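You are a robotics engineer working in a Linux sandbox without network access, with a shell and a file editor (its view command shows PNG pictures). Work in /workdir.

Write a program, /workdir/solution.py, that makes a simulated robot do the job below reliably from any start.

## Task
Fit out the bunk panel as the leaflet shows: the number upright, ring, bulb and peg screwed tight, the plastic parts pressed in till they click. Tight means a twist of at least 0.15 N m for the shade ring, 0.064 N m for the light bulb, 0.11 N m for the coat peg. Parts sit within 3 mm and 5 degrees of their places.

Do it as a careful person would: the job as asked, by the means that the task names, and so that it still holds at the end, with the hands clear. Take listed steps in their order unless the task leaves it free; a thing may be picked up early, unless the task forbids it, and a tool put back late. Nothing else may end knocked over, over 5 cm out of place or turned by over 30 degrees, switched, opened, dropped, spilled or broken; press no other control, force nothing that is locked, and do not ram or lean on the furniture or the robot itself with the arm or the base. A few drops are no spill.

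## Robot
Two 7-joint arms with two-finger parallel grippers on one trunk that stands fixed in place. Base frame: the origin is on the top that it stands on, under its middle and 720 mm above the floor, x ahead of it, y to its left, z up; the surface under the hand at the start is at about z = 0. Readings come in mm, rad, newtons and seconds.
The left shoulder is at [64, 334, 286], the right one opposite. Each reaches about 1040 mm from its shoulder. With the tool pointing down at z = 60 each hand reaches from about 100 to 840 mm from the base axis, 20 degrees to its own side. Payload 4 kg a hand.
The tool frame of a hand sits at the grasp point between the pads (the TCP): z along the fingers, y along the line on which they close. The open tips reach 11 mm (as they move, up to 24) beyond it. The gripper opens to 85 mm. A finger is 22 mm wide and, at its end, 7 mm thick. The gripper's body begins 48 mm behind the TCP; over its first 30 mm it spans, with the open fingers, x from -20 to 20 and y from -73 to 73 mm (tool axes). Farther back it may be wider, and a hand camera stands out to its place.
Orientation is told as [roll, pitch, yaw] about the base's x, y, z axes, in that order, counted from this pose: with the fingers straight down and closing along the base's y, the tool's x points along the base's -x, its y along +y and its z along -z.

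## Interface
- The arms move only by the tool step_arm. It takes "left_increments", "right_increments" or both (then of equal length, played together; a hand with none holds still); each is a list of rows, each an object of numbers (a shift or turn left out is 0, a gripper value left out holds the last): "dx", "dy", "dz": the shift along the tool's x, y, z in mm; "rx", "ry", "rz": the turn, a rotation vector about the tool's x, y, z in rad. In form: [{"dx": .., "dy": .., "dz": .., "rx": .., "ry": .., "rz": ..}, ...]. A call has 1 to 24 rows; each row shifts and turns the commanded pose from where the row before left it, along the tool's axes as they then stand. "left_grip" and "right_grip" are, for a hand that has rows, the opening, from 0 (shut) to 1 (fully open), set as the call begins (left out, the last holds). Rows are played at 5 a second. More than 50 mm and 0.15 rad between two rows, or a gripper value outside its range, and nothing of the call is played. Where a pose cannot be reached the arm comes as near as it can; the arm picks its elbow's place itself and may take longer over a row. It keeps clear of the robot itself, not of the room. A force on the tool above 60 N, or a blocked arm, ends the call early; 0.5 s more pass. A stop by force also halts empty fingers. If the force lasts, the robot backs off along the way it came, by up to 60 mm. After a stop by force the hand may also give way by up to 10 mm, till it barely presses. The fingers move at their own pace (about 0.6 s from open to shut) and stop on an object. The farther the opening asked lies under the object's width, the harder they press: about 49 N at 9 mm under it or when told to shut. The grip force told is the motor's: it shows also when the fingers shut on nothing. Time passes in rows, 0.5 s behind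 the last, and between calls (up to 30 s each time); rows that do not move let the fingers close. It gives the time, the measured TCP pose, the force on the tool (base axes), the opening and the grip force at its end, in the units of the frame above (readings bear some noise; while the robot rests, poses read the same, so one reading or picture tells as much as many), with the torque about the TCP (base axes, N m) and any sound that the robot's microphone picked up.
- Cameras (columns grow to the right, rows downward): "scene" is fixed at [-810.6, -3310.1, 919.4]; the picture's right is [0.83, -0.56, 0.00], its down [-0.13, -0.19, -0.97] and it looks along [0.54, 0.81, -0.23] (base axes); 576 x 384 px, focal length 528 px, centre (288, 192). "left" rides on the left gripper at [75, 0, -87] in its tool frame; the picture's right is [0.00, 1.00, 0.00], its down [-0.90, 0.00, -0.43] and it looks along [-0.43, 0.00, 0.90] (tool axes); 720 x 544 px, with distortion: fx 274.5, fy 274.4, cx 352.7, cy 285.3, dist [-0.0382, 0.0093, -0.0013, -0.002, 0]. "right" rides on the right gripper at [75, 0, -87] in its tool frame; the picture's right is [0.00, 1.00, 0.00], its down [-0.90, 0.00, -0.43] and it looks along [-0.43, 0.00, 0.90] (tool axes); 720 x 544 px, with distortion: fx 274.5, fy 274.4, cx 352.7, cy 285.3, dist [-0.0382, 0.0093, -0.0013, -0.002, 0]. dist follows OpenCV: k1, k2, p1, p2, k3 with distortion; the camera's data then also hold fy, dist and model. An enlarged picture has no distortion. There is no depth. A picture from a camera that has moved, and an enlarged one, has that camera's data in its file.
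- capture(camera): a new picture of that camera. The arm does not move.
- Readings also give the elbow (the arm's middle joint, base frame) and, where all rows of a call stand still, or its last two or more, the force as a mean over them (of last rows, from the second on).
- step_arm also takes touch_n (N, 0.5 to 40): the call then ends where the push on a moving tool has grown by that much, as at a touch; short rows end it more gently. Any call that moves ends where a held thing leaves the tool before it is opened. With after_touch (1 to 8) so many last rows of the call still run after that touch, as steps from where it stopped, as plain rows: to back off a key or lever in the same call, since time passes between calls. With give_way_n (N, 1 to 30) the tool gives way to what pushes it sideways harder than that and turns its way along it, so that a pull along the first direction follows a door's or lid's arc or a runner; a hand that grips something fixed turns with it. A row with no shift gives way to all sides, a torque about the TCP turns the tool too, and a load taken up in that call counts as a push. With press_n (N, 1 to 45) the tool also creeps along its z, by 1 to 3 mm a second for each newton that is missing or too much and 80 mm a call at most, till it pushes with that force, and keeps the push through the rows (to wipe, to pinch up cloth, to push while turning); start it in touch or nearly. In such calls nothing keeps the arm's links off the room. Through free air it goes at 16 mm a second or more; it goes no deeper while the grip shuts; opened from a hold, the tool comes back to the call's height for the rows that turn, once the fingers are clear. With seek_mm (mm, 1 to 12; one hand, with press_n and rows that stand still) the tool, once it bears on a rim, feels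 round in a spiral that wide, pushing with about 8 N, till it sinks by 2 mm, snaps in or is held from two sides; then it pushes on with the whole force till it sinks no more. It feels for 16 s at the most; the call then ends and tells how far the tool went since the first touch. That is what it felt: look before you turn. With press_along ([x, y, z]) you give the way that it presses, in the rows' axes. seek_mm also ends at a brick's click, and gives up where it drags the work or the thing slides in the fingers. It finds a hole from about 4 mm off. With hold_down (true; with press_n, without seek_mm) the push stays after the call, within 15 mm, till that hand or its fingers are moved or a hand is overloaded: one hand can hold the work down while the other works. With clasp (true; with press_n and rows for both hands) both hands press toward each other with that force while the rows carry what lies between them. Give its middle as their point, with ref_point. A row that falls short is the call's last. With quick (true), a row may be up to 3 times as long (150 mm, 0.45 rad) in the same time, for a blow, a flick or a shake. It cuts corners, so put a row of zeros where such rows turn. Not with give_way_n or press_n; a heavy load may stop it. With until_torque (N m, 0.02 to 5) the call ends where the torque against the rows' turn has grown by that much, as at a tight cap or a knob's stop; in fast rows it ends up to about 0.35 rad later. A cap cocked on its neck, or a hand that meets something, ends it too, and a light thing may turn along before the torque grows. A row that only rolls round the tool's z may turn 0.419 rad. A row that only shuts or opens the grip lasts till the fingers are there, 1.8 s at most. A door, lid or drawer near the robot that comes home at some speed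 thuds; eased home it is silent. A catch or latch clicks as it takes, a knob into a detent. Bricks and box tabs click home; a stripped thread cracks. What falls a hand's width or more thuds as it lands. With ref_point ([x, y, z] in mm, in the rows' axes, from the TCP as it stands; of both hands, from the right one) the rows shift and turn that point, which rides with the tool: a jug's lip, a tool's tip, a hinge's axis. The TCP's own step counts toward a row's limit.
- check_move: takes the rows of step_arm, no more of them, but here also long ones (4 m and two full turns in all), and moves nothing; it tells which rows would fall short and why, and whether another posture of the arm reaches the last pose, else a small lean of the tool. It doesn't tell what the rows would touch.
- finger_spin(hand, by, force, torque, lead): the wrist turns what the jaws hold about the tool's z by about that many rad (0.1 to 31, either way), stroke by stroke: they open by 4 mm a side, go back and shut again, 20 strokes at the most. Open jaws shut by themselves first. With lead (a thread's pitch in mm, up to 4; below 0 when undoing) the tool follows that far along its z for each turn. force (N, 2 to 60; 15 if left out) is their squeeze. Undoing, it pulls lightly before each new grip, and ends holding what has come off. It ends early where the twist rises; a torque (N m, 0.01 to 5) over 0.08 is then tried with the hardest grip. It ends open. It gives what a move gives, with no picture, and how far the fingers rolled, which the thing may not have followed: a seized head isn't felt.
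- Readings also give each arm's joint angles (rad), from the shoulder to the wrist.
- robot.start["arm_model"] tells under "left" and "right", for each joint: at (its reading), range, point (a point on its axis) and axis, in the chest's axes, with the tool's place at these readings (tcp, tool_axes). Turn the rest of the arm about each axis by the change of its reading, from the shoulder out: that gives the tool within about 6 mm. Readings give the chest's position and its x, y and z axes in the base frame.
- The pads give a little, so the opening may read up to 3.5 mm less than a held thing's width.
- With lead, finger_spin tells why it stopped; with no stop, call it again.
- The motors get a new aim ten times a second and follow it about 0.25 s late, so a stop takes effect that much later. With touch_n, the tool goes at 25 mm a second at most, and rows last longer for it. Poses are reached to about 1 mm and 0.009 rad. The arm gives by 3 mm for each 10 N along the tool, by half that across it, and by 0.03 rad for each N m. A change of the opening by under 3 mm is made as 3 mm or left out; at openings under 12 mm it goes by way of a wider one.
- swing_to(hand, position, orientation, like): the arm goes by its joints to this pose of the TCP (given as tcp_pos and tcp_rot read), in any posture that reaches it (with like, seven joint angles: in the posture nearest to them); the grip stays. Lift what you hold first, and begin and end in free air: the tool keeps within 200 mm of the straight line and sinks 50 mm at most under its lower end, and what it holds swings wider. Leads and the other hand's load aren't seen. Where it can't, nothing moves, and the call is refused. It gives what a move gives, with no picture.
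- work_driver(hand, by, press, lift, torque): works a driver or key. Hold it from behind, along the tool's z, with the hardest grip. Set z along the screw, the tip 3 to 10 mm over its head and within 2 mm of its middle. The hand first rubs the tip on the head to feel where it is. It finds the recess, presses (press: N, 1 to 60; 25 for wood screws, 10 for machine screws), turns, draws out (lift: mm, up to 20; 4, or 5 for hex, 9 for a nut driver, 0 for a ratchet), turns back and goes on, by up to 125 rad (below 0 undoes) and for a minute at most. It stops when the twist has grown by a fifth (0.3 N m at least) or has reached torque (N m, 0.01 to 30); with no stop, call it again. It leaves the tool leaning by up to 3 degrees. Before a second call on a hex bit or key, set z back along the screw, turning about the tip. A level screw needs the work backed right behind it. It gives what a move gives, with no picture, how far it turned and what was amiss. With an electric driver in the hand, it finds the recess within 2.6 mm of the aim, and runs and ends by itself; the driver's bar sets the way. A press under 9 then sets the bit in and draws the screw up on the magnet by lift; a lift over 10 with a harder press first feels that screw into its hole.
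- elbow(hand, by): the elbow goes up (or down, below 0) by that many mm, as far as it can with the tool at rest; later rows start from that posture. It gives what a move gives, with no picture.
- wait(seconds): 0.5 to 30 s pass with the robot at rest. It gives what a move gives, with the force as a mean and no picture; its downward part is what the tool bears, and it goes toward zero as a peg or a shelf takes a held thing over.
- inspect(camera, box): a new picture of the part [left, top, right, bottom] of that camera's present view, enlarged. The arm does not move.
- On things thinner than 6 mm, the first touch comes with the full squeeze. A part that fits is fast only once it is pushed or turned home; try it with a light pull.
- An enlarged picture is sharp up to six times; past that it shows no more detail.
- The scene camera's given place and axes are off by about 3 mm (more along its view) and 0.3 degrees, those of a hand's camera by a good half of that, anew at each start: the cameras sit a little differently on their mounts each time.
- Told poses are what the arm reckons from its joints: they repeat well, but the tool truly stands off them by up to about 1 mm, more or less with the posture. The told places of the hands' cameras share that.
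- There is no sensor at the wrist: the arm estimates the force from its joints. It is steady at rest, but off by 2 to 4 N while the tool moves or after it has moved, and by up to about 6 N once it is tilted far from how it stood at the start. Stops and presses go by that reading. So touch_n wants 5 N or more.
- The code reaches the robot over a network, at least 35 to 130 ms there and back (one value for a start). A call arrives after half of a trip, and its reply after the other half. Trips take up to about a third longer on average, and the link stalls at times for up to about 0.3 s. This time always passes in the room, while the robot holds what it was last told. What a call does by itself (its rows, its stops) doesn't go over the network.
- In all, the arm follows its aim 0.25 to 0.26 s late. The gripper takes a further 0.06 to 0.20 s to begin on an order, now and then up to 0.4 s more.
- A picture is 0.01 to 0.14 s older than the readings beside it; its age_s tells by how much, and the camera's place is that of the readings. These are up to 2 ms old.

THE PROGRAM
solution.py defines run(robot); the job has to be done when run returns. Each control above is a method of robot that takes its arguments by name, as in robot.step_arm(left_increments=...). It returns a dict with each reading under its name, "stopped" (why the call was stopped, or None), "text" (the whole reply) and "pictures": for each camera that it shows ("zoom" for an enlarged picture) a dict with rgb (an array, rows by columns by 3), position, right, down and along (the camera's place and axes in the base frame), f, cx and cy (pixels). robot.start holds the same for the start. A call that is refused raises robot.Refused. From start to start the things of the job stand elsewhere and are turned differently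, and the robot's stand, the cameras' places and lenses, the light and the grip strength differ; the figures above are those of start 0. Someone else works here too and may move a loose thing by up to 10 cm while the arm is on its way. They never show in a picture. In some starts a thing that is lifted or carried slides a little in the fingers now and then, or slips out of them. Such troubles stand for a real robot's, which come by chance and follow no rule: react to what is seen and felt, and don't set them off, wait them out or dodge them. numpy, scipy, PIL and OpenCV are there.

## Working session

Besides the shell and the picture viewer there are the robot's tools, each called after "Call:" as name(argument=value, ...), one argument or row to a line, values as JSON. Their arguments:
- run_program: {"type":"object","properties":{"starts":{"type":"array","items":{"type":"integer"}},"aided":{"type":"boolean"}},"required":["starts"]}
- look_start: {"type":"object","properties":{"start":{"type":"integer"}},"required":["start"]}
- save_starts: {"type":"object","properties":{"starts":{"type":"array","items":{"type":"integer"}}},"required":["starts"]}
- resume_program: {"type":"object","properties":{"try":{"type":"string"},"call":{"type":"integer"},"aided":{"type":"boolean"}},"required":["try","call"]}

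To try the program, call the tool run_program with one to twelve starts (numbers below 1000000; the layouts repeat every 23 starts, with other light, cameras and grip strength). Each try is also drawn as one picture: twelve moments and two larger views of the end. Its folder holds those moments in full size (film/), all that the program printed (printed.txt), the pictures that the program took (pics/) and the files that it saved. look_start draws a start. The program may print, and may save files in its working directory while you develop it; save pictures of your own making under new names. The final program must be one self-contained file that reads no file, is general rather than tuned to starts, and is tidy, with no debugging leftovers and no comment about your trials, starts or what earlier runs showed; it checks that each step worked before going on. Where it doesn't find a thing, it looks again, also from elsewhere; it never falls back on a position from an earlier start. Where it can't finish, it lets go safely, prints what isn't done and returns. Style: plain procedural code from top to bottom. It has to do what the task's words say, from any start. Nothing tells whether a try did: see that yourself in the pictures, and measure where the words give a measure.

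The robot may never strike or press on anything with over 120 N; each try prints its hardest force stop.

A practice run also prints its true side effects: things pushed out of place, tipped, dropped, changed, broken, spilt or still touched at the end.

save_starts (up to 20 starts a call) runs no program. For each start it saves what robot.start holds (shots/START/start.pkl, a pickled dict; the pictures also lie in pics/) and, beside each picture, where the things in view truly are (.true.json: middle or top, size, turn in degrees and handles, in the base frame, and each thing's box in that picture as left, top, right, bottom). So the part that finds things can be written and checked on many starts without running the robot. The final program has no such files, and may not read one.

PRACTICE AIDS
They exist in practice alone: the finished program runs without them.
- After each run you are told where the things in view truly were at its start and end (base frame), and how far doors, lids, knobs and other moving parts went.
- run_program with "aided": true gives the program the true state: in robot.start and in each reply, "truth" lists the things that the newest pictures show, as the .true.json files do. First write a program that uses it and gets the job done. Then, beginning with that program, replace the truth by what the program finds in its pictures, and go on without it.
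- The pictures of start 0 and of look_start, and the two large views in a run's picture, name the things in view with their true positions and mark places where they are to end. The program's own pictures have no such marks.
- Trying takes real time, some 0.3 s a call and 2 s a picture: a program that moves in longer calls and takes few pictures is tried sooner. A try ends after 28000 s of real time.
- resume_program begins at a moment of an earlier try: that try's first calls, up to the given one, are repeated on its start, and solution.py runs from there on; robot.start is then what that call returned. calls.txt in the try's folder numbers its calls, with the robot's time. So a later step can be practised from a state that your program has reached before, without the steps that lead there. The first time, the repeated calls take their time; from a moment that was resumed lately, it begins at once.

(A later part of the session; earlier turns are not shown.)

View /workdir/v/m0.png

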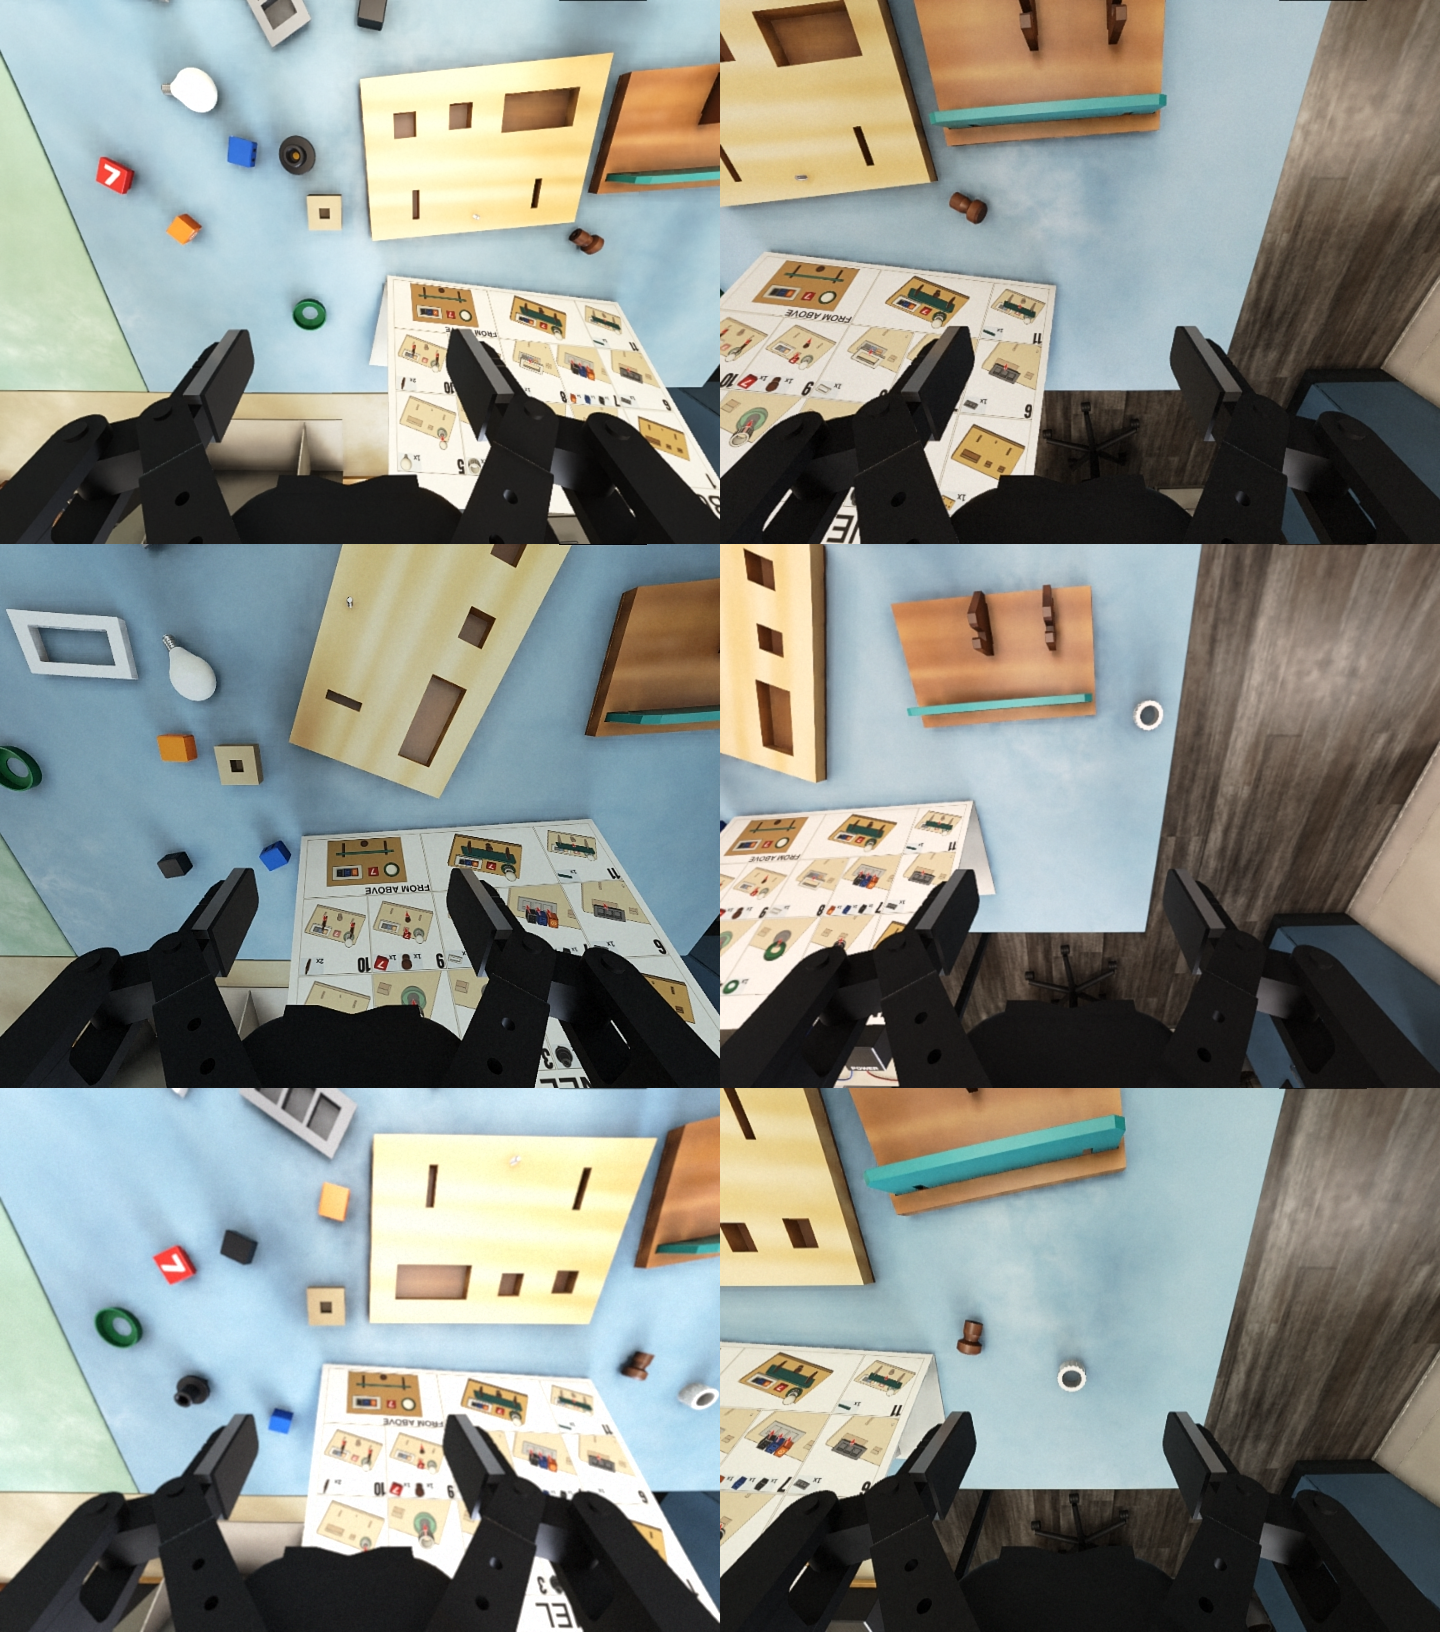

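```bash
cd /workdir; python3 -c "
import cv2,numpy as np
ims=[cv2.imread(f'shots/{s}/pics/000_scene.png') for s in (1,5,7,9,12,16,19,21,4)]
cv2.imwrite('v/sc.png',np.vstack([np.hstack(ims[i:i+3]) for i in (0,3,6)]))
"
```

```text
(no output)
```

View /workdir/v/sc.png

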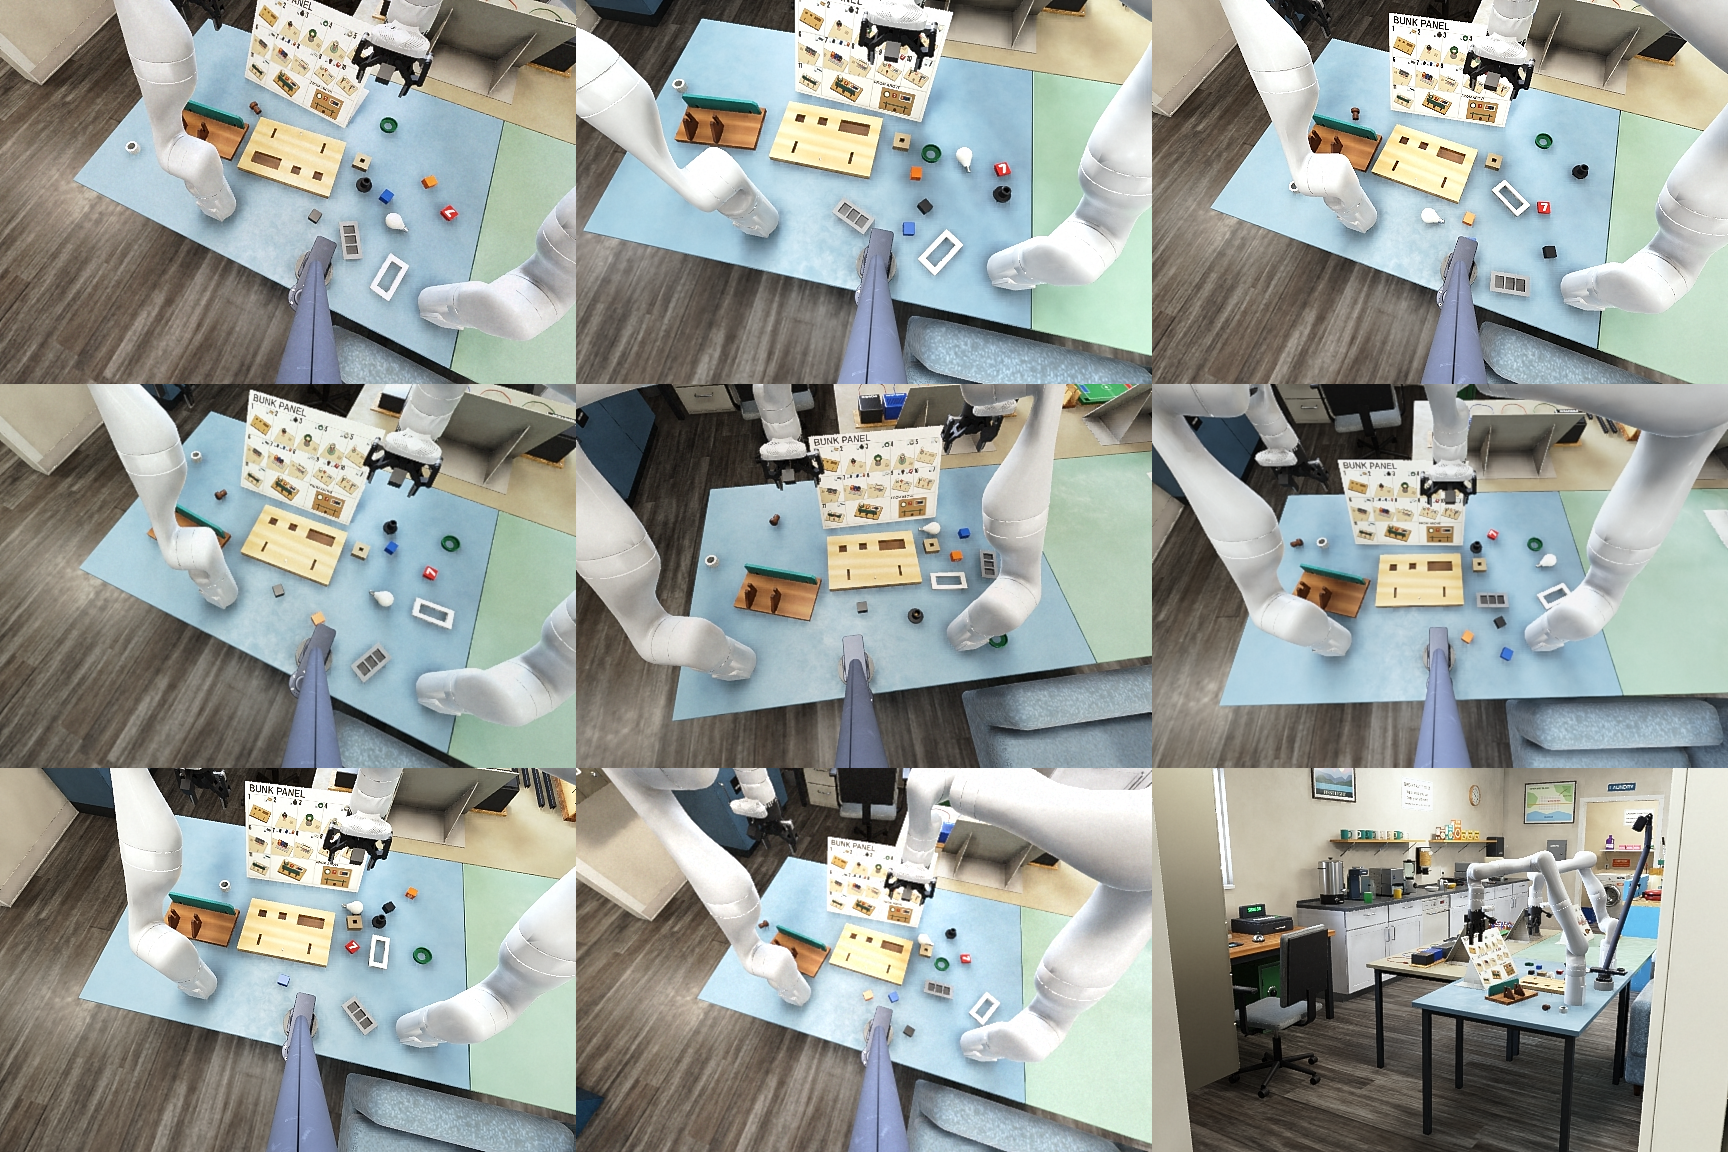

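```bash
cd /workdir; mkdir -p dev; cat > dev/base.py <<'E'
import numpy as np, cv2, pickle, json
from scipy.spatial.transform import Rotation as Rot
R0=np.diag([-1.,1,-1])
def rpy2R(r): return Rot.from_euler('xyz',r).as_matrix()@R0
def R2rpy(R): return Rot.from_matrix(R@R0).as_euler('xyz')
class S: pass
S.last=None; S.cmd={}
def init(robot):
    S.robot=robot; S.last=robot.start
    for h in('left','right'): S.cmd[h]=pose(h)
def pose(h): return np.array(S.last[h+'_tcp_pos'],float), rpy2R(S.last[h+'_tcp_rot'])
def rows_to(p0,Ra,p1,Rb,step=45,rstep=0.14):
    rv=Rot.from_matrix(Ra.T@Rb).as_rotvec()
    n=int(max(1,np.ceil(np.linalg.norm(p1-p0)/step),np.ceil(np.linalg.norm(rv)/rstep)))
    rows=[];R=Ra
    for i in range(n):
        d=R.T@(p1-p0)/n; r=rv/n
        rows.append(dict(dx=d[0],dy=d[1],dz=d[2],rx=r[0],ry=r[1],rz=r[2]))
        R=R@Rot.from_rotvec(r).as_matrix()
    return [{k:float(v) for k,v in r.items()} for r in rows]
def move(h,p,R,grip=None,step=45,rstep=0.14,**kw):
    p=np.array(p,float)
    rows=rows_to(*pose(h),p,R,step,rstep)
    for i in range(0,len(rows),24):
        a={h+'_increments':rows[i:i+24]}
        if grip is not None: a[h+'_grip']=grip
        S.last=S.robot.step_arm(**a,**kw)
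        if S.last['stopped']: print('stopped',S.last['stopped']); break
    return S.last
def swing(h,p,R,**kw):
    S.last=S.robot.swing_to(hand=h,position=[float(x) for x in p],orientation=[float(x) for x in R2rpy(R)],**kw)
    return S.last
def savepic(pic,name):
    cv2.imwrite(name+'.png',pic['rgb'][:,:,::-1])
    json.dump({k:(np.array(v).tolist()) for k,v in pic.items() if k!='rgb'},open(name+'.json','w'))
E
cat > dev/e1.py <<'E'
def run(robot):
    init(robot)
    print(robot.start.get('truth'))
    r=move('left',[300,-21,330],rpy2R([0,0,0]))
    print(r['text']); print(r.keys(), r['pictures'].keys())
    r=move('right',[340,-420,330],rpy2R([0,0,0]))
    r=swing('left',[380,-150,300],rpy2R([0,-1.0,0]))
    print(r['text'])
    r=robot.capture(camera='left'); print(r['text']); print(r.keys())
    savepic(r['pictures']['left'],'leaf0')
    for i,b in enumerate([[120,0,600,363],[200,40,360,160],[360,40,520,160],[200,150,360,270],[360,150,520,270]]):
        r=robot.inspect(camera='left',box=b); print(r['text'])
        print({k:(v if k!='rgb' else v.shape) for k,v in r['pictures']['zoom'].items()})
        savepic(r['pictures']['zoom'],'leaf%d'%(i+1))
E
cat dev/base.py dev/e1.py > solution.py
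```

```text
(no output)
```

Call:
run_program(
  starts=[0],
  aided=true,
)

```text
start 0: the program ran to its end; ended at 7 s after 9 calls; force stops 0; side effects: none; picture: runs/003_start0/film.png
truly, at the start (base frame, mm): bunk panel middle [343.0, -208.0, 18.0], turned -92.0 degrees; lamp shade middle [547.0, -604.0, 7.0], turned 98.0 degrees; shelf bracket middle [131.0, 159.0, 40.0], turned -71.0 degrees; shelf bracket middle [157.0, 83.0, 40.0], turned -71.0 degrees; phone ledge middle [239.0, 122.0, 38.0], turned -71.0 degrees; lamp holder middle [499.0, -502.0, 24.0], turned -171.0 degrees; shade ring middle [298.0, 297.0, 11.0], turned -37.0 degrees; light bulb middle [55.0, -154.0, 18.0], turned -164.0 degrees; module frame middle [295.0, -553.0, 9.0], turned -3.0 degrees; touch switch module middle [329.0, -698.0, 12.0], turned -82.0 degrees; wide port module middle [406.0, -665.0, 12.0], turned -70.0 degrees; slim port module middle [159.0, -398.0, 12.0], turned -115.0 degrees; cover plate middle [130.0, -550.0, 6.0], turned 103.0 degrees; bed number tile middle [301.0, -415.0, 12.0], turned -104.0 degrees; coat peg middle [447.0, 141.0, 14.0], turned -174.0 degrees; bulb stand middle [375.0, -407.0, 11.0], turned -90.0 degrees
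truly, at the end (base frame, mm): bunk panel middle [343.0, -208.0, 18.0], turned -92.0 degrees; lamp shade middle [547.0, -604.0, 7.0], turned 98.0 degrees; shelf bracket middle [131.0, 159.0, 40.0], turned -71.0 degrees; phone ledge middle [239.0, 122.0, 38.0], turned -71.0 degrees; lamp holder middle [499.0, -502.0, 24.0], turned -171.0 degrees; light bulb middle [55.0, -154.0, 18.0], turned -164.0 degrees; module frame middle [295.0, -553.0, 9.0], turned -3.0 degrees; touch switch module middle [329.0, -698.0, 12.0], turned -82.0 degrees; wide port module middle [406.0, -665.0, 12.0], turned -70.0 degrees; slim port module middle [159.0, -398.0, 12.0], turned -115.0 degrees; cover plate middle [130.0, -550.0, 6.0], turned 103.0 degrees; bed number tile middle [301.0, -415.0, 12.0], turned -104.0 degrees; coat peg middle [447.0, 141.0, 14.0], turned -174.0 degrees; leaflet middle [618.0, -173.0, 133.0], turned -88.0 degrees; bulb stand middle [375.0, -407.0, 11.0], turned -90.0 degrees; slotted block middle [192.0, 106.0, 9.0], turned -71.0 degrees
e', 'right_finger_gap', 'right_grip_force', 'right_joint angles', 'right_elbow', "left joints allow a turn about the tool's z of", 'chest position', 'chest axes', 'truth', 'pictures']) dict_keys([])
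time: 5.9
left_tcp_pos: [380.1, -150.2, 300.0]
left_tcp_rot: [0.008, -0.998, -0.009]
left_wrist_force: [3.8, -0.8, -1.4]
left_torque: [0.01, 0.09, 0.02]
left_finger_gap: 85.2
left_grip_force: 0.1
left_joint angles: [1.71, 0.578, 0.415, 1.613, 0.941, 1.005, 1.227]
left_elbow: [32.9, 99.9, 637.0]
right_tcp_pos: [339.4, -420.3, 330.3]
right_tcp_rot: [-0.002, 0.002, 0.0]
right_wrist_force: [0.7, 0.1, 0.1]
right_torque: [0.03, 0.1, -0.06]
right_finger_gap: 85.2
right_grip_force: 0.0
right_joint angles: [0.237, -0.052, 0.525, 1.829, 0.03, 1.358, -2.861]
right_elbow: [43.1, -339.8, 706.0]
chest position: [-0.1, 0.1, 285.8]
chest axes: [[1.0, 0.0, 0.0], [0.0, 1.0, 0.0], [0.0, 0.0, 1.0]]
taken
dict_keys(['stopped', 'text', 'taken', 'truth', 'pictures'])
1.44 times; it has an f, cx and cy of its own
{'position': array([ 266.3, -150.3,  284.5]), 'right': array([0.0014, 1.    , 0.0061]), 'down': array([ 0.1272, -0.0062,  0.9919]), 'along': array([ 9.919e-01, -7.000e-04, -1.272e-01]), 'f': 396.6, 'cx': 345.9, 'cy': 428.0, 'age_s': 0.047, 'rgb': (546, 720, 3)}
4.35 times; it has an f, cx and cy of its own
{'position': array([ 266.3, -150.2,  284.5]), 'right': array([0.0015, 1.    , 0.0061]), 'down': array([ 0.1273, -0.0063,  0.9919]), 'along': array([ 9.919e-01, -7.000e-04, -1.273e-01]), 'f': 1192.8, 'cx': 682.4, 'cy': 1094.3, 'age_s': 0.034, 'rgb': (546, 720, 3)}
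4.29 times; it has an f, cx and cy of its own
{'position': array([ 266.3, -150.2,  284.5]), 'right': array([0.0014, 1.    , 0.0061]), 'down': array([ 0.1274, -0.0063,  0.9919]), 'along': array([ 9.919e-01, -7.000e-04, -1.274e-01]), 'f': 1178.1, 'cx': -29.1, 'cy': 1087.5, 'age_s': 0.045, 'rgb': (546, 720, 3)}
4.44 times; it has an f, cx and cy of its own
{'position': array([ 266.3, -150.1,  284.6]), 'right': array([0.0014, 1.    , 0.0061]), 'down': array([ 0.1274, -0.0062,  0.9919]), 'along': array([ 9.919e-01, -6.000e-04, -1.274e-01]), 'f': 1218.0, 'cx': 686.6, 'cy': 611.7, 'age_s': 0.022, 'rgb': (546, 720, 3)}
4.39 times; it has an f, cx and cy of its own
{'position': array([ 266.3, -150.1,  284.6]), 'right': array([0.0014, 1.    , 0.006 ]), 'down': array([ 0.1275, -0.0062,  0.9919]), 'along': array([ 9.919e-01, -6.000e-04, -1.275e-01]), 'f': 1204.4, 'cx': -32.2, 'cy': 609.8, 'age_s': 0.032, 'rgb': (546, 720, 3)}
```

```bash
cd /workdir; ls -R runs/003_start0; cat runs/003_start0/calls.txt; head -c 6000 runs/003_start0/printed.txt | tail -c 3000
```

```text
runs/003_start0:
calls.txt
film
film.png
leaf0.json
leaf0.png
leaf1.json
leaf1.png
leaf2.json
leaf2.png
leaf3.json
leaf3.png
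leaf4.json
leaf4.png
leaf5.json
leaf5.png
pics
printed.txt
solution.py

runs/003_start0/film:
00_0s.png
01_0s.png
02_0s.png
03_6s.png
04_6s.png
05_6s.png
06_6s.png
07_6s.png
08_6s.png
09_7s.png
10_7s.png
11_7s.png

runs/003_start0/pics:
000_left.json
000_left.png
000_right.json
000_right.png
000_scene.json
000_scene.png
005_left.json
005_left.png
006_zoom.json
006_zoom.png
007_zoom.json
007_zoom.png
008_zoom.json
008_zoom.png
009_zoom.json
009_zoom.png
010_zoom.json
010_zoom.png
1 1.2 s step_arm
2 2.5 s step_arm
3 5.9 s swing_to
4 6.0 s capture
5 6.1 s inspect
6 6.2 s inspect
7 6.3 s inspect
8 6.4 s inspect
9 6.5 s inspect
les: [0.038, 0.188, 0.66, 1.676, -0.115, 1.319, -2.501]
right_elbow: [143.0, -333.0, 697.9]
left joints allow a turn about the tool's z of: [1.047, -6.109]
chest position: [-0.1, 0.1, 285.8]
chest axes: [[1.0, 0.0, 0.0], [0.0, 1.0, 0.0], [0.0, 0.0, 1.0]]
dict_keys(['stopped', 'text', 'time', 'left_tcp_pos', 'left_tcp_rot', 'left_wrist_force', 'left_torque', 'left_finger_gap', 'left_grip_force', 'left_joint angles', 'left_elbow', 'right_tcp_pos', 'right_tcp_rot', 'right_wrist_force', 'right_torque', 'right_finger_gap', 'right_grip_force', 'right_joint angles', 'right_elbow', "left joints allow a turn about the tool's z of", 'chest position', 'chest axes', 'truth', 'pictures']) dict_keys([])
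time: 5.9
left_tcp_pos: [380.1, -150.2, 300.0]
left_tcp_rot: [0.008, -0.998, -0.009]
left_wrist_force: [3.8, -0.8, -1.4]
left_torque: [0.01, 0.09, 0.02]
left_finger_gap: 85.2
left_grip_force: 0.1
left_joint angles: [1.71, 0.578, 0.415, 1.613, 0.941, 1.005, 1.227]
left_elbow: [32.9, 99.9, 637.0]
right_tcp_pos: [339.4, -420.3, 330.3]
right_tcp_rot: [-0.002, 0.002, 0.0]
right_wrist_force: [0.7, 0.1, 0.1]
right_torque: [0.03, 0.1, -0.06]
right_finger_gap: 85.2
right_grip_force: 0.0
right_joint angles: [0.237, -0.052, 0.525, 1.829, 0.03, 1.358, -2.861]
right_elbow: [43.1, -339.8, 706.0]
chest position: [-0.1, 0.1, 285.8]
chest axes: [[1.0, 0.0, 0.0], [0.0, 1.0, 0.0], [0.0, 0.0, 1.0]]
taken
dict_keys(['stopped', 'text', 'taken', 'truth', 'pictures'])
1.44 times; it has an f, cx and cy of its own
{'position': array([ 266.3, -150.3,  284.5]), 'right': array([0.0014, 1.    , 0.0061]), 'down': array([ 0.1272, -0.0062,  0.9919]), 'along': array([ 9.919e-01, -7.000e-04, -1.272e-01]), 'f': 396.6, 'cx': 345.9, 'cy': 428.0, 'age_s': 0.047, 'rgb': (546, 720, 3)}
4.35 times; it has an f, cx and cy of its own
{'position': array([ 266.3, -150.2,  284.5]), 'right': array([0.0015, 1.    , 0.0061]), 'down': array([ 0.1273, -0.0063,  0.9919]), 'along': array([ 9.919e-01, -7.000e-04, -1.273e-01]), 'f': 1192.8, 'cx': 682.4, 'cy': 1094.3, 'age_s': 0.034, 'rgb': (546, 720, 3)}
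4.29 times; it has an f, cx and cy of its own
{'position': array([ 266.3, -150.2,  284.5]), 'right': array([0.0014, 1.    , 0.0061]), 'down': array([ 0.1274, -0.0063,  0.9919]), 'along': array([ 9.919e-01, -7.000e-04, -1.274e-01]), 'f': 1178.1, 'cx': -29.1, 'cy': 1087.5, 'age_s': 0.045, 'rgb': (546, 720, 3)}
4.44 times; it has an f, cx and cy of its own
{'position': array([ 266.3, -150.1,  284.6]), 'right': array([0.0014, 1.    , 0.0061]), 'down': array([ 0.1274, -0.0062,  0.9919]), 'along': array([ 9.919e-01, -6.000e-04, -1.274e-01]), 'f': 1218.0, 'cx': 686.6, 'cy': 611.7, 'age_s': 0.022, 'rgb': (546, 720, 3)}
4.39 times; it has an f, cx and cy of its own
{'position': array([ 266.3, -150.1,  284.6]), 'right': array([0.0014, 1.    , 0.006 ]), 'down': array([ 0.1275, -0.0062,  0.9919]), 'along': array([ 9.919e-01, -6.000e-04, -1.275e-01]), 'f': 1204.4, 'cx': -32.2, 'cy': 609.8, 'age_s': 0.032, 'rgb': (546, 720, 3)}
```

View /workdir/runs/003_start0/film.png

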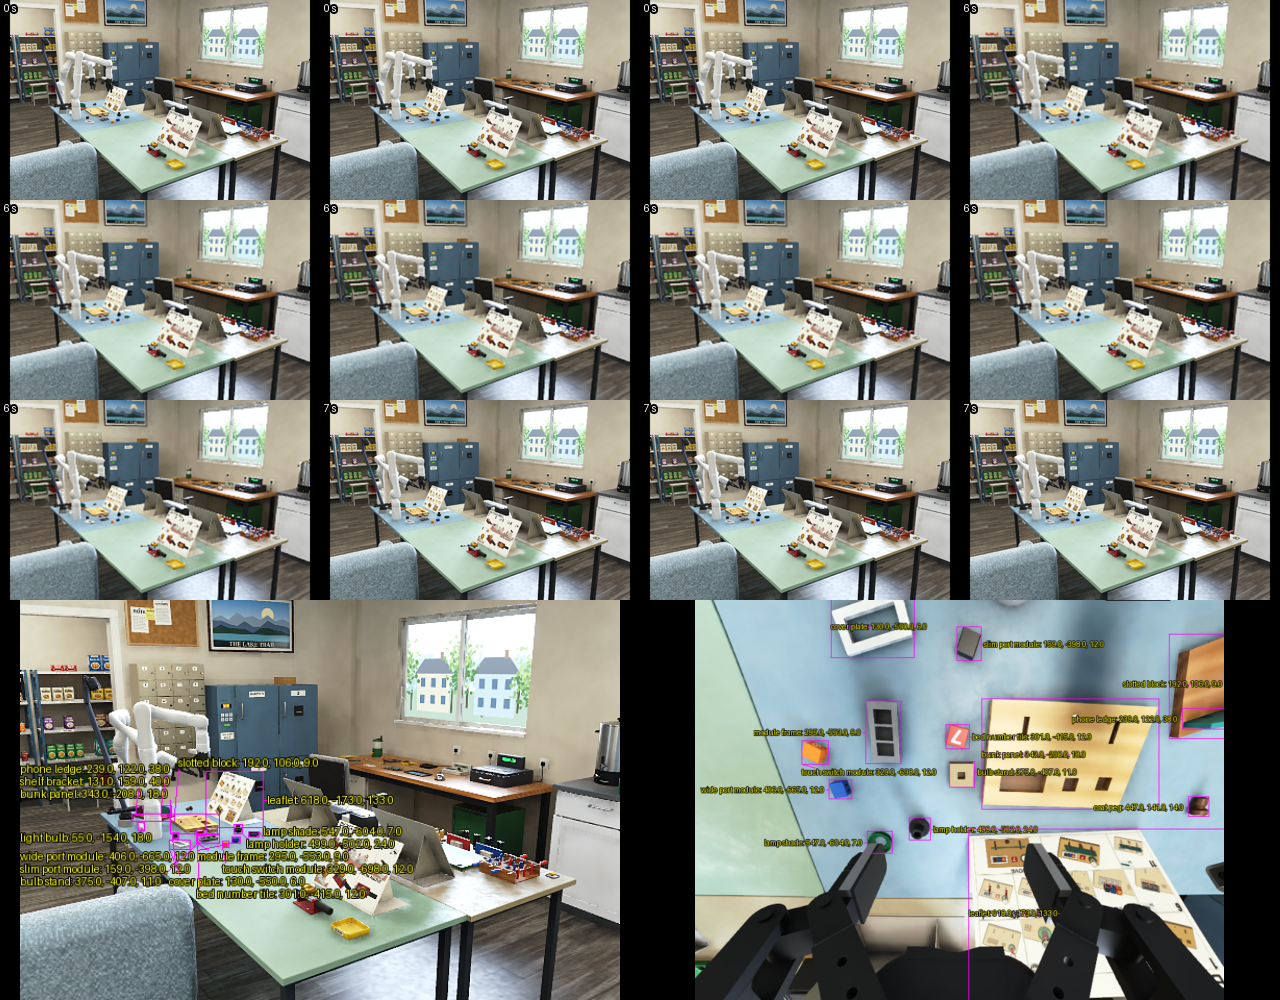

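```bash
cd /workdir; python3 -c "
import cv2,numpy as np
d='runs/003_start0/'
ims=[cv2.imread(d+f'leaf{i}.png')[::-1,::-1] for i in range(6)]
ims[0]=cv2.resize(ims[0],(720,546))
cv2.imwrite('v/a.png',np.vstack([np.hstack(ims[0:2]),np.hstack([ims[5],ims[4]]),np.hstack([ims[3],ims[2]])]))
"
```

```text
(no output)
```

View /workdir/v/a.png

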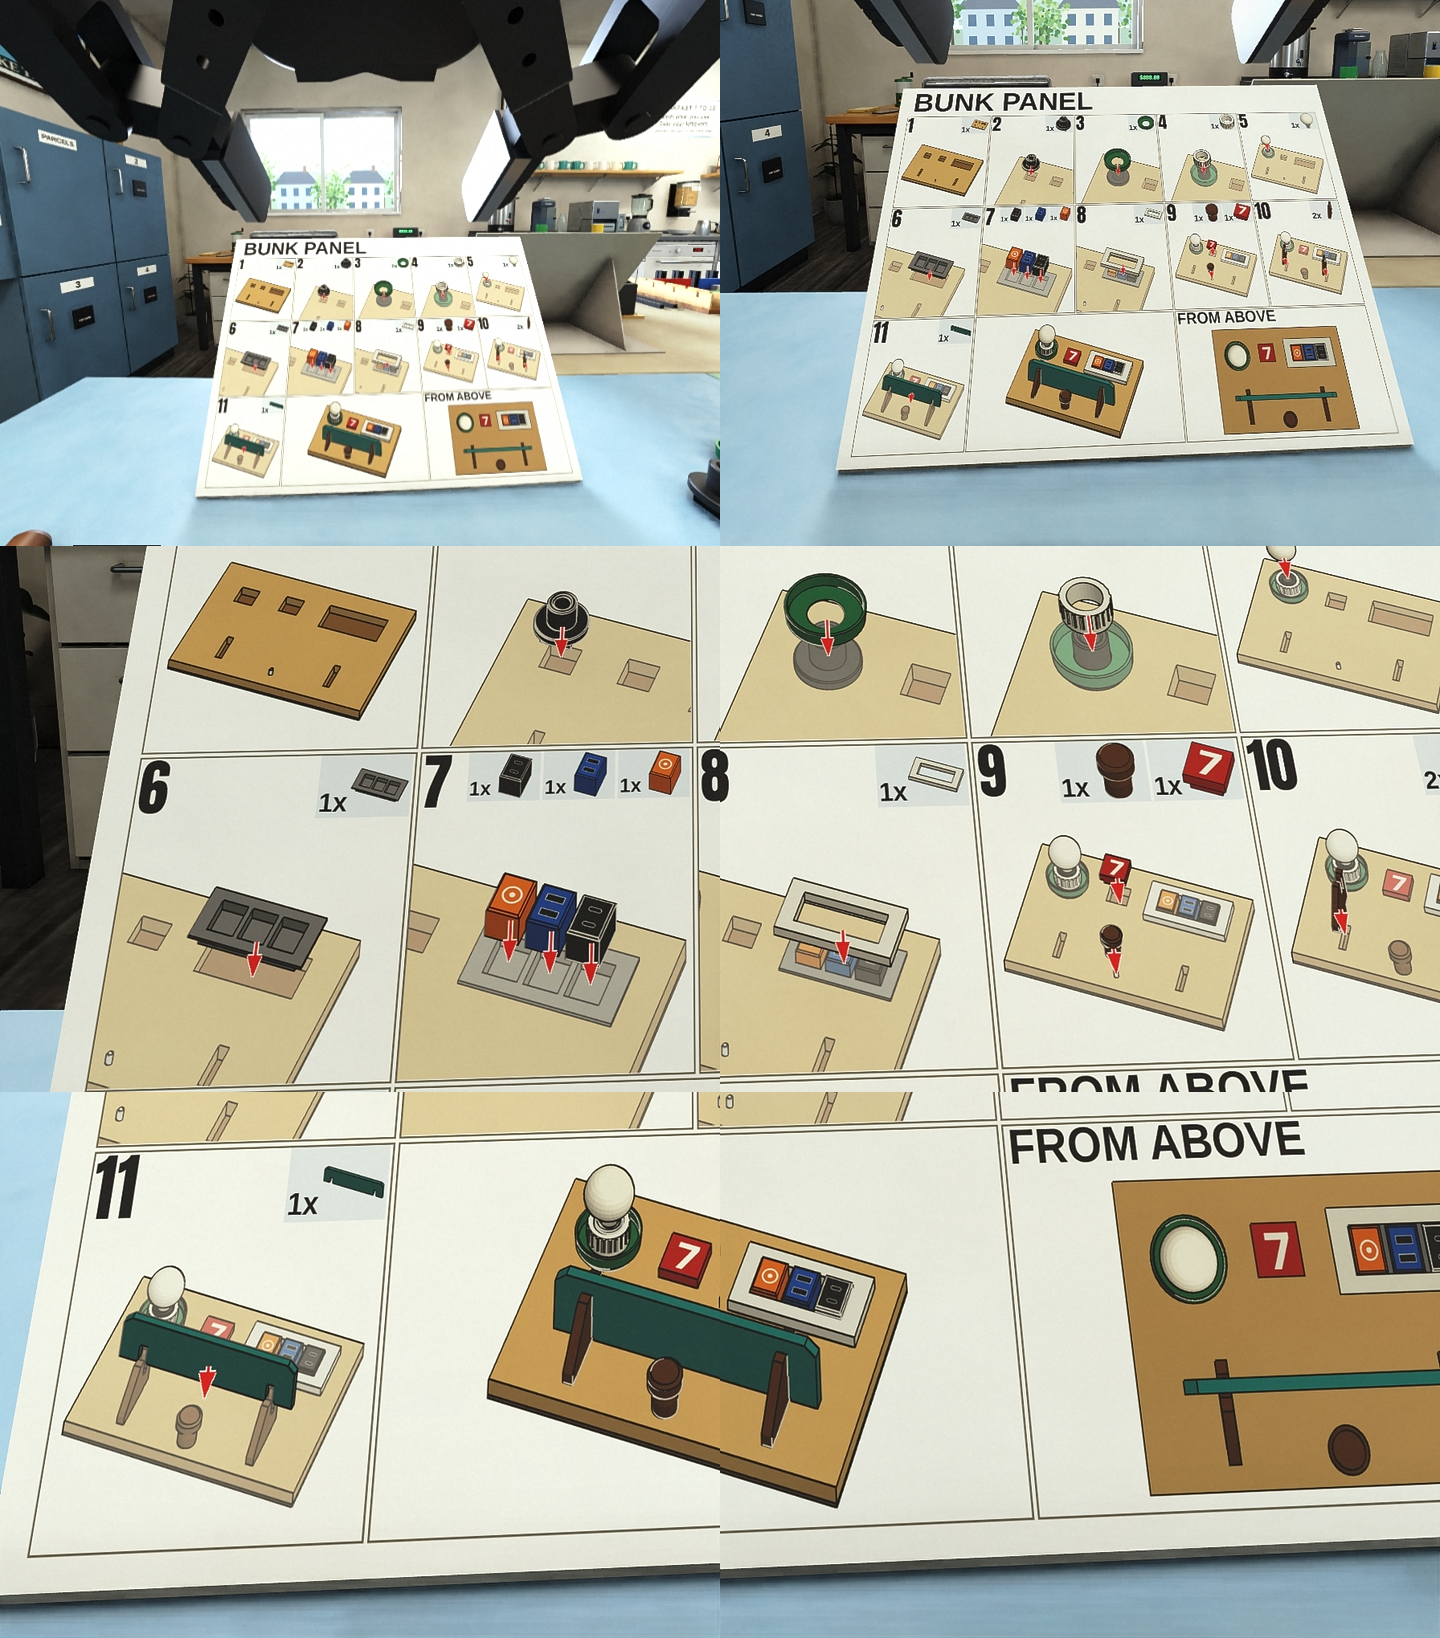

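```bash
cd /workdir; cat >> dev/base.py <<'E'
CAM_P=np.array([75.,0,-87]); CAM_A=np.array([-0.4305,0,0.9026])
def project(pic,P):
    P=np.atleast_2d(P)-np.array(pic['position'])
    x=P@np.array(pic['right']);y=P@np.array(pic['down']);z=P@np.array(pic['along'])
    x=x/z;y=y/z
    if 'dist' in pic:
        k1,k2,p1,p2,k3=pic['dist'];r2=x*x+y*y;g=1+k1*r2+k2*r2*r2+k3*r2**3
        x,y=x*g+2*p1*x*y+p2*(r2+2*x*x),y*g+p1*(r2+2*y*y)+2*p2*x*y
    return np.stack([pic['f']*x+pic['cx'],pic.get('fy',pic['f'])*y+pic['cy']],1)
def campic(h):
    p,R=pose(h); pic=dict(S.robot.start['pictures'][h])
    pic.update(position=p+R@CAM_P,right=R[:,1],along=R@CAM_A,down=R@np.array([-0.9026,0,-0.4305]))
    return pic
def zoom(h,P,size,name=None):
    pic=campic(h); u,v=project(pic,np.array(P,float))[0]
    w=size/2*pic['f']/((np.array(P)-pic['position'])@pic['along'])
    w=max(w,45)
    box=[int(max(0,u-w*4/3)),int(max(0,v-w)),int(min(720,u+w*4/3)),int(min(544,v+w))]
    z=S.robot.inspect(camera=h,box=box)['pictures']['zoom']
    if name: savepic(z,name)
    return z
def view_pose(P,az,el,d,off=0.3):
    """tool pose with camera looking at P from azimuth az (direction of view), el below horizontal"""
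    pitch=-(np.pi/2-el+off-0.445)
    R=Rot.from_euler('z',az).as_matrix()@rpy2R([0,pitch,0])
    v=np.array([np.cos(az)*np.cos(el),np.sin(az)*np.cos(el),-np.sin(el)])
    return np.array(P)-v*d-R@CAM_P,R
E
cat > dev/e2.py <<'E'
def look(h,P,az,el,d,size,name):
    p,R=view_pose(P,np.radians(az),np.radians(el),d)
    try:
        cur=pose(h)
        swing(h,p,R)
    except S.robot.Refused as e:
        print(name,'refused',e); return
    print(name,p.round(),S.last['stopped'])
    zoom(h,P,size,name)
def run(robot):
    init(robot)
    move('left',[300,150,350],rpy2R([0,0,0]))
    for n,P,sz in [('holder',[499,-502,24],70),('shade',[547,-604,7],70),('frame',[295,-553,9],120),('orange',[329,-698,12],60),('blue',[406,-665,12],60),('tile',[301,-415,12],60),('stand',[375,-407,11],60)]:
        look('right',P,0,90,230,sz,n+'_t')
        look('right',P,-20 if P[0]>350 else 100,30,260,sz,n+'_s')
    look('right',[130,-550,6],-90,90,230,120,'cover_t')
    look('right',[130,-550,6],180,40,260,120,'cover_s')
    look('right',[55,-154,18],90,80,260,100,'bulb_t')
    move('right',[340,-500,330],rpy2R([0,0,0]))
    for n,P,sz in [('peg',[447,141,14],60),('ring',[298,297,11],60)]:
        look('left',P,0,90,230,sz,n+'_t')
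        look('left',P,0 if n=='peg' else 180,35,280,sz,n+'_s')
    look('left',[447,141,14],-90,35,280,60,'peg_s2')
    look('left',[447,141,14],96,45,280,60,'peg_s3')
    look('left',[192,106,30],0,90,300,260,'block_t')
    look('left',[239,122,40],199,30,330,200,'block_s')
    look('left',[131,159,40],-71,25,300,100,'block_s2')
    look('left',[343,-208,36],0,90,300,240,'panel_t')
E
cat dev/base.py dev/e2.py > solution.py
```

```text
(no output)
```

Call:
run_program(
  starts=[0],
)

```text
start 0: the program ran to its end; ended at 107 s after 49 calls; force stops 0; side effects: none; picture: runs/004_start0/film.png
truly, at the start (base frame, mm): bunk panel middle [343.0, -208.0, 18.0], turned -92.0 degrees; lamp shade middle [547.0, -604.0, 7.0], turned 98.0 degrees; shelf bracket middle [131.0, 159.0, 40.0], turned -71.0 degrees; shelf bracket middle [157.0, 83.0, 40.0], turned -71.0 degrees; phone ledge middle [239.0, 122.0, 38.0], turned -71.0 degrees; lamp holder middle [499.0, -502.0, 24.0], turned -171.0 degrees; shade ring middle [298.0, 297.0, 11.0], turned -37.0 degrees; light bulb middle [55.0, -154.0, 18.0], turned -164.0 degrees; module frame middle [295.0, -553.0, 9.0], turned -3.0 degrees; touch switch module middle [329.0, -698.0, 12.0], turned -82.0 degrees; wide port module middle [406.0, -665.0, 12.0], turned -70.0 degrees; slim port module middle [159.0, -398.0, 12.0], turned -115.0 degrees; cover plate middle [130.0, -550.0, 6.0], turned 103.0 degrees; bed number tile middle [301.0, -415.0, 12.0], turned -104.0 degrees; coat peg middle [447.0, 141.0, 14.0], turned -174.0 degrees; bulb stand middle [375.0, -407.0, 11.0], turned -90.0 degrees
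truly, at the end (base frame, mm): bunk panel middle [343.0, -208.0, 18.0], turned -92.0 degrees; lamp shade middle [547.0, -604.0, 7.0], turned 98.0 degrees; shelf bracket middle [131.0, 159.0, 40.0], turned -71.0 degrees; shelf bracket middle [157.0, 83.0, 40.0], turned -71.0 degrees; phone ledge middle [239.0, 122.0, 38.0], turned -71.0 degrees; lamp holder middle [499.0, -502.0, 24.0], turned -171.0 degrees; shade ring middle [298.0, 297.0, 11.0], turned -37.0 degrees; light bulb middle [55.0, -154.0, 18.0], turned -164.0 degrees; module frame middle [295.0, -553.0, 9.0], turned -3.0 degrees; touch switch module middle [329.0, -698.0, 12.0], turned -82.0 degrees; wide port module middle [406.0, -665.0, 12.0], turned -70.0 degrees; slim port module middle [159.0, -398.0, 12.0], turned -115.0 degrees; cover plate middle [130.0, -550.0, 6.0], turned 103.0 degrees; bed number tile middle [301.0, -415.0, 12.0], turned -104.0 degrees; coat peg middle [447.0, 141.0, 14.0], turned -174.0 degrees; leaflet middle [618.0, -173.0, 133.0], turned -88.0 degrees
holder_t [ 561. -502.  157.] None
holder_s refused it found no way there; nothing moved
shade_t [ 609. -604.  140.] None
shade_s refused it found no way there; nothing moved
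frame_t [ 357. -553.  142.] None
frame_s [ 314. -662.  144.] None
orange_t [ 391. -698.  145.] None
orange_s refused it found no way there; nothing moved
blue_t [ 468. -665.  145.] None
blue_s refused it found no way there; nothing moved
tile_t [ 363. -415.  145.] None
tile_s [ 320. -524.  147.] None
stand_t [ 437. -407.  144.] None
stand_s refused it found no way there; nothing moved
cover_t [ 130. -612.  139.] None
cover_s [ 215. -550.  158.] None
bulb_t [  55. -122.  189.] None
peg_t [509. 141. 147.] None
peg_s refused it found no way there; nothing moved
ring_t [360. 297. 144.] None
ring_s [413. 297. 167.] None
peg_s2 [447. 256. 170.] None
peg_s3 [456.  56. 187.] None
block_t [254. 106. 233.] None
block_s [401. 178. 210.] None
block_s2 refused it found no way there; nothing moved
panel_t [ 405. -208.  239.] None
```

```bash
cd /workdir; cat > dev/mont.py <<'E'
import cv2,numpy as np,sys,os
def mont(files,out,cols=3,w=560,flip=False):
    ims=[]
    for f in files:
        im=cv2.imread(f)
        if im is None: continue
        if flip: im=im[::-1,::-1].copy()
        s=min(w/im.shape[1],w*0.76/im.shape[0])
        im=cv2.resize(im,None,fx=s,fy=s,interpolation=cv2.INTER_AREA if s<1 else cv2.INTER_CUBIC)
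        c=np.zeros((int(w*0.76)+1,w+1,3),np.uint8); c[:im.shape[0],:im.shape[1]]=im
        cv2.putText(c,os.path.basename(f)[:-4],(4,16),0,0.55,(255,0,255),2)
        ims.append(c)
    while len(ims)%cols: ims.append(ims[0]*0)
    cv2.imwrite(out,np.vstack([np.hstack(ims[i:i+cols]) for i in range(0,len(ims),cols)]))
if __name__=='__main__':
    mont(sys.argv[5:],sys.argv[1],int(sys.argv[2]),int(sys.argv[3]),sys.argv[4]=='1')
E
cd runs/004_start0; python3 ../../dev/mont.py ../../v/a.png 3 560 1 holder_t.png shade_t.png frame_t.png frame_s.png orange_t.png blue_t.png tile_t.png tile_s.png stand_t.png cover_t.png cover_s.png bulb_t.png;  python3 ../../dev/mont.py ../../v/b.png 3 560 1 peg_t.png peg_s2.png peg_s3.png ring_t.png ring_s.png block_t.png block_s.png panel_t.png
```

```text
(no output)
```

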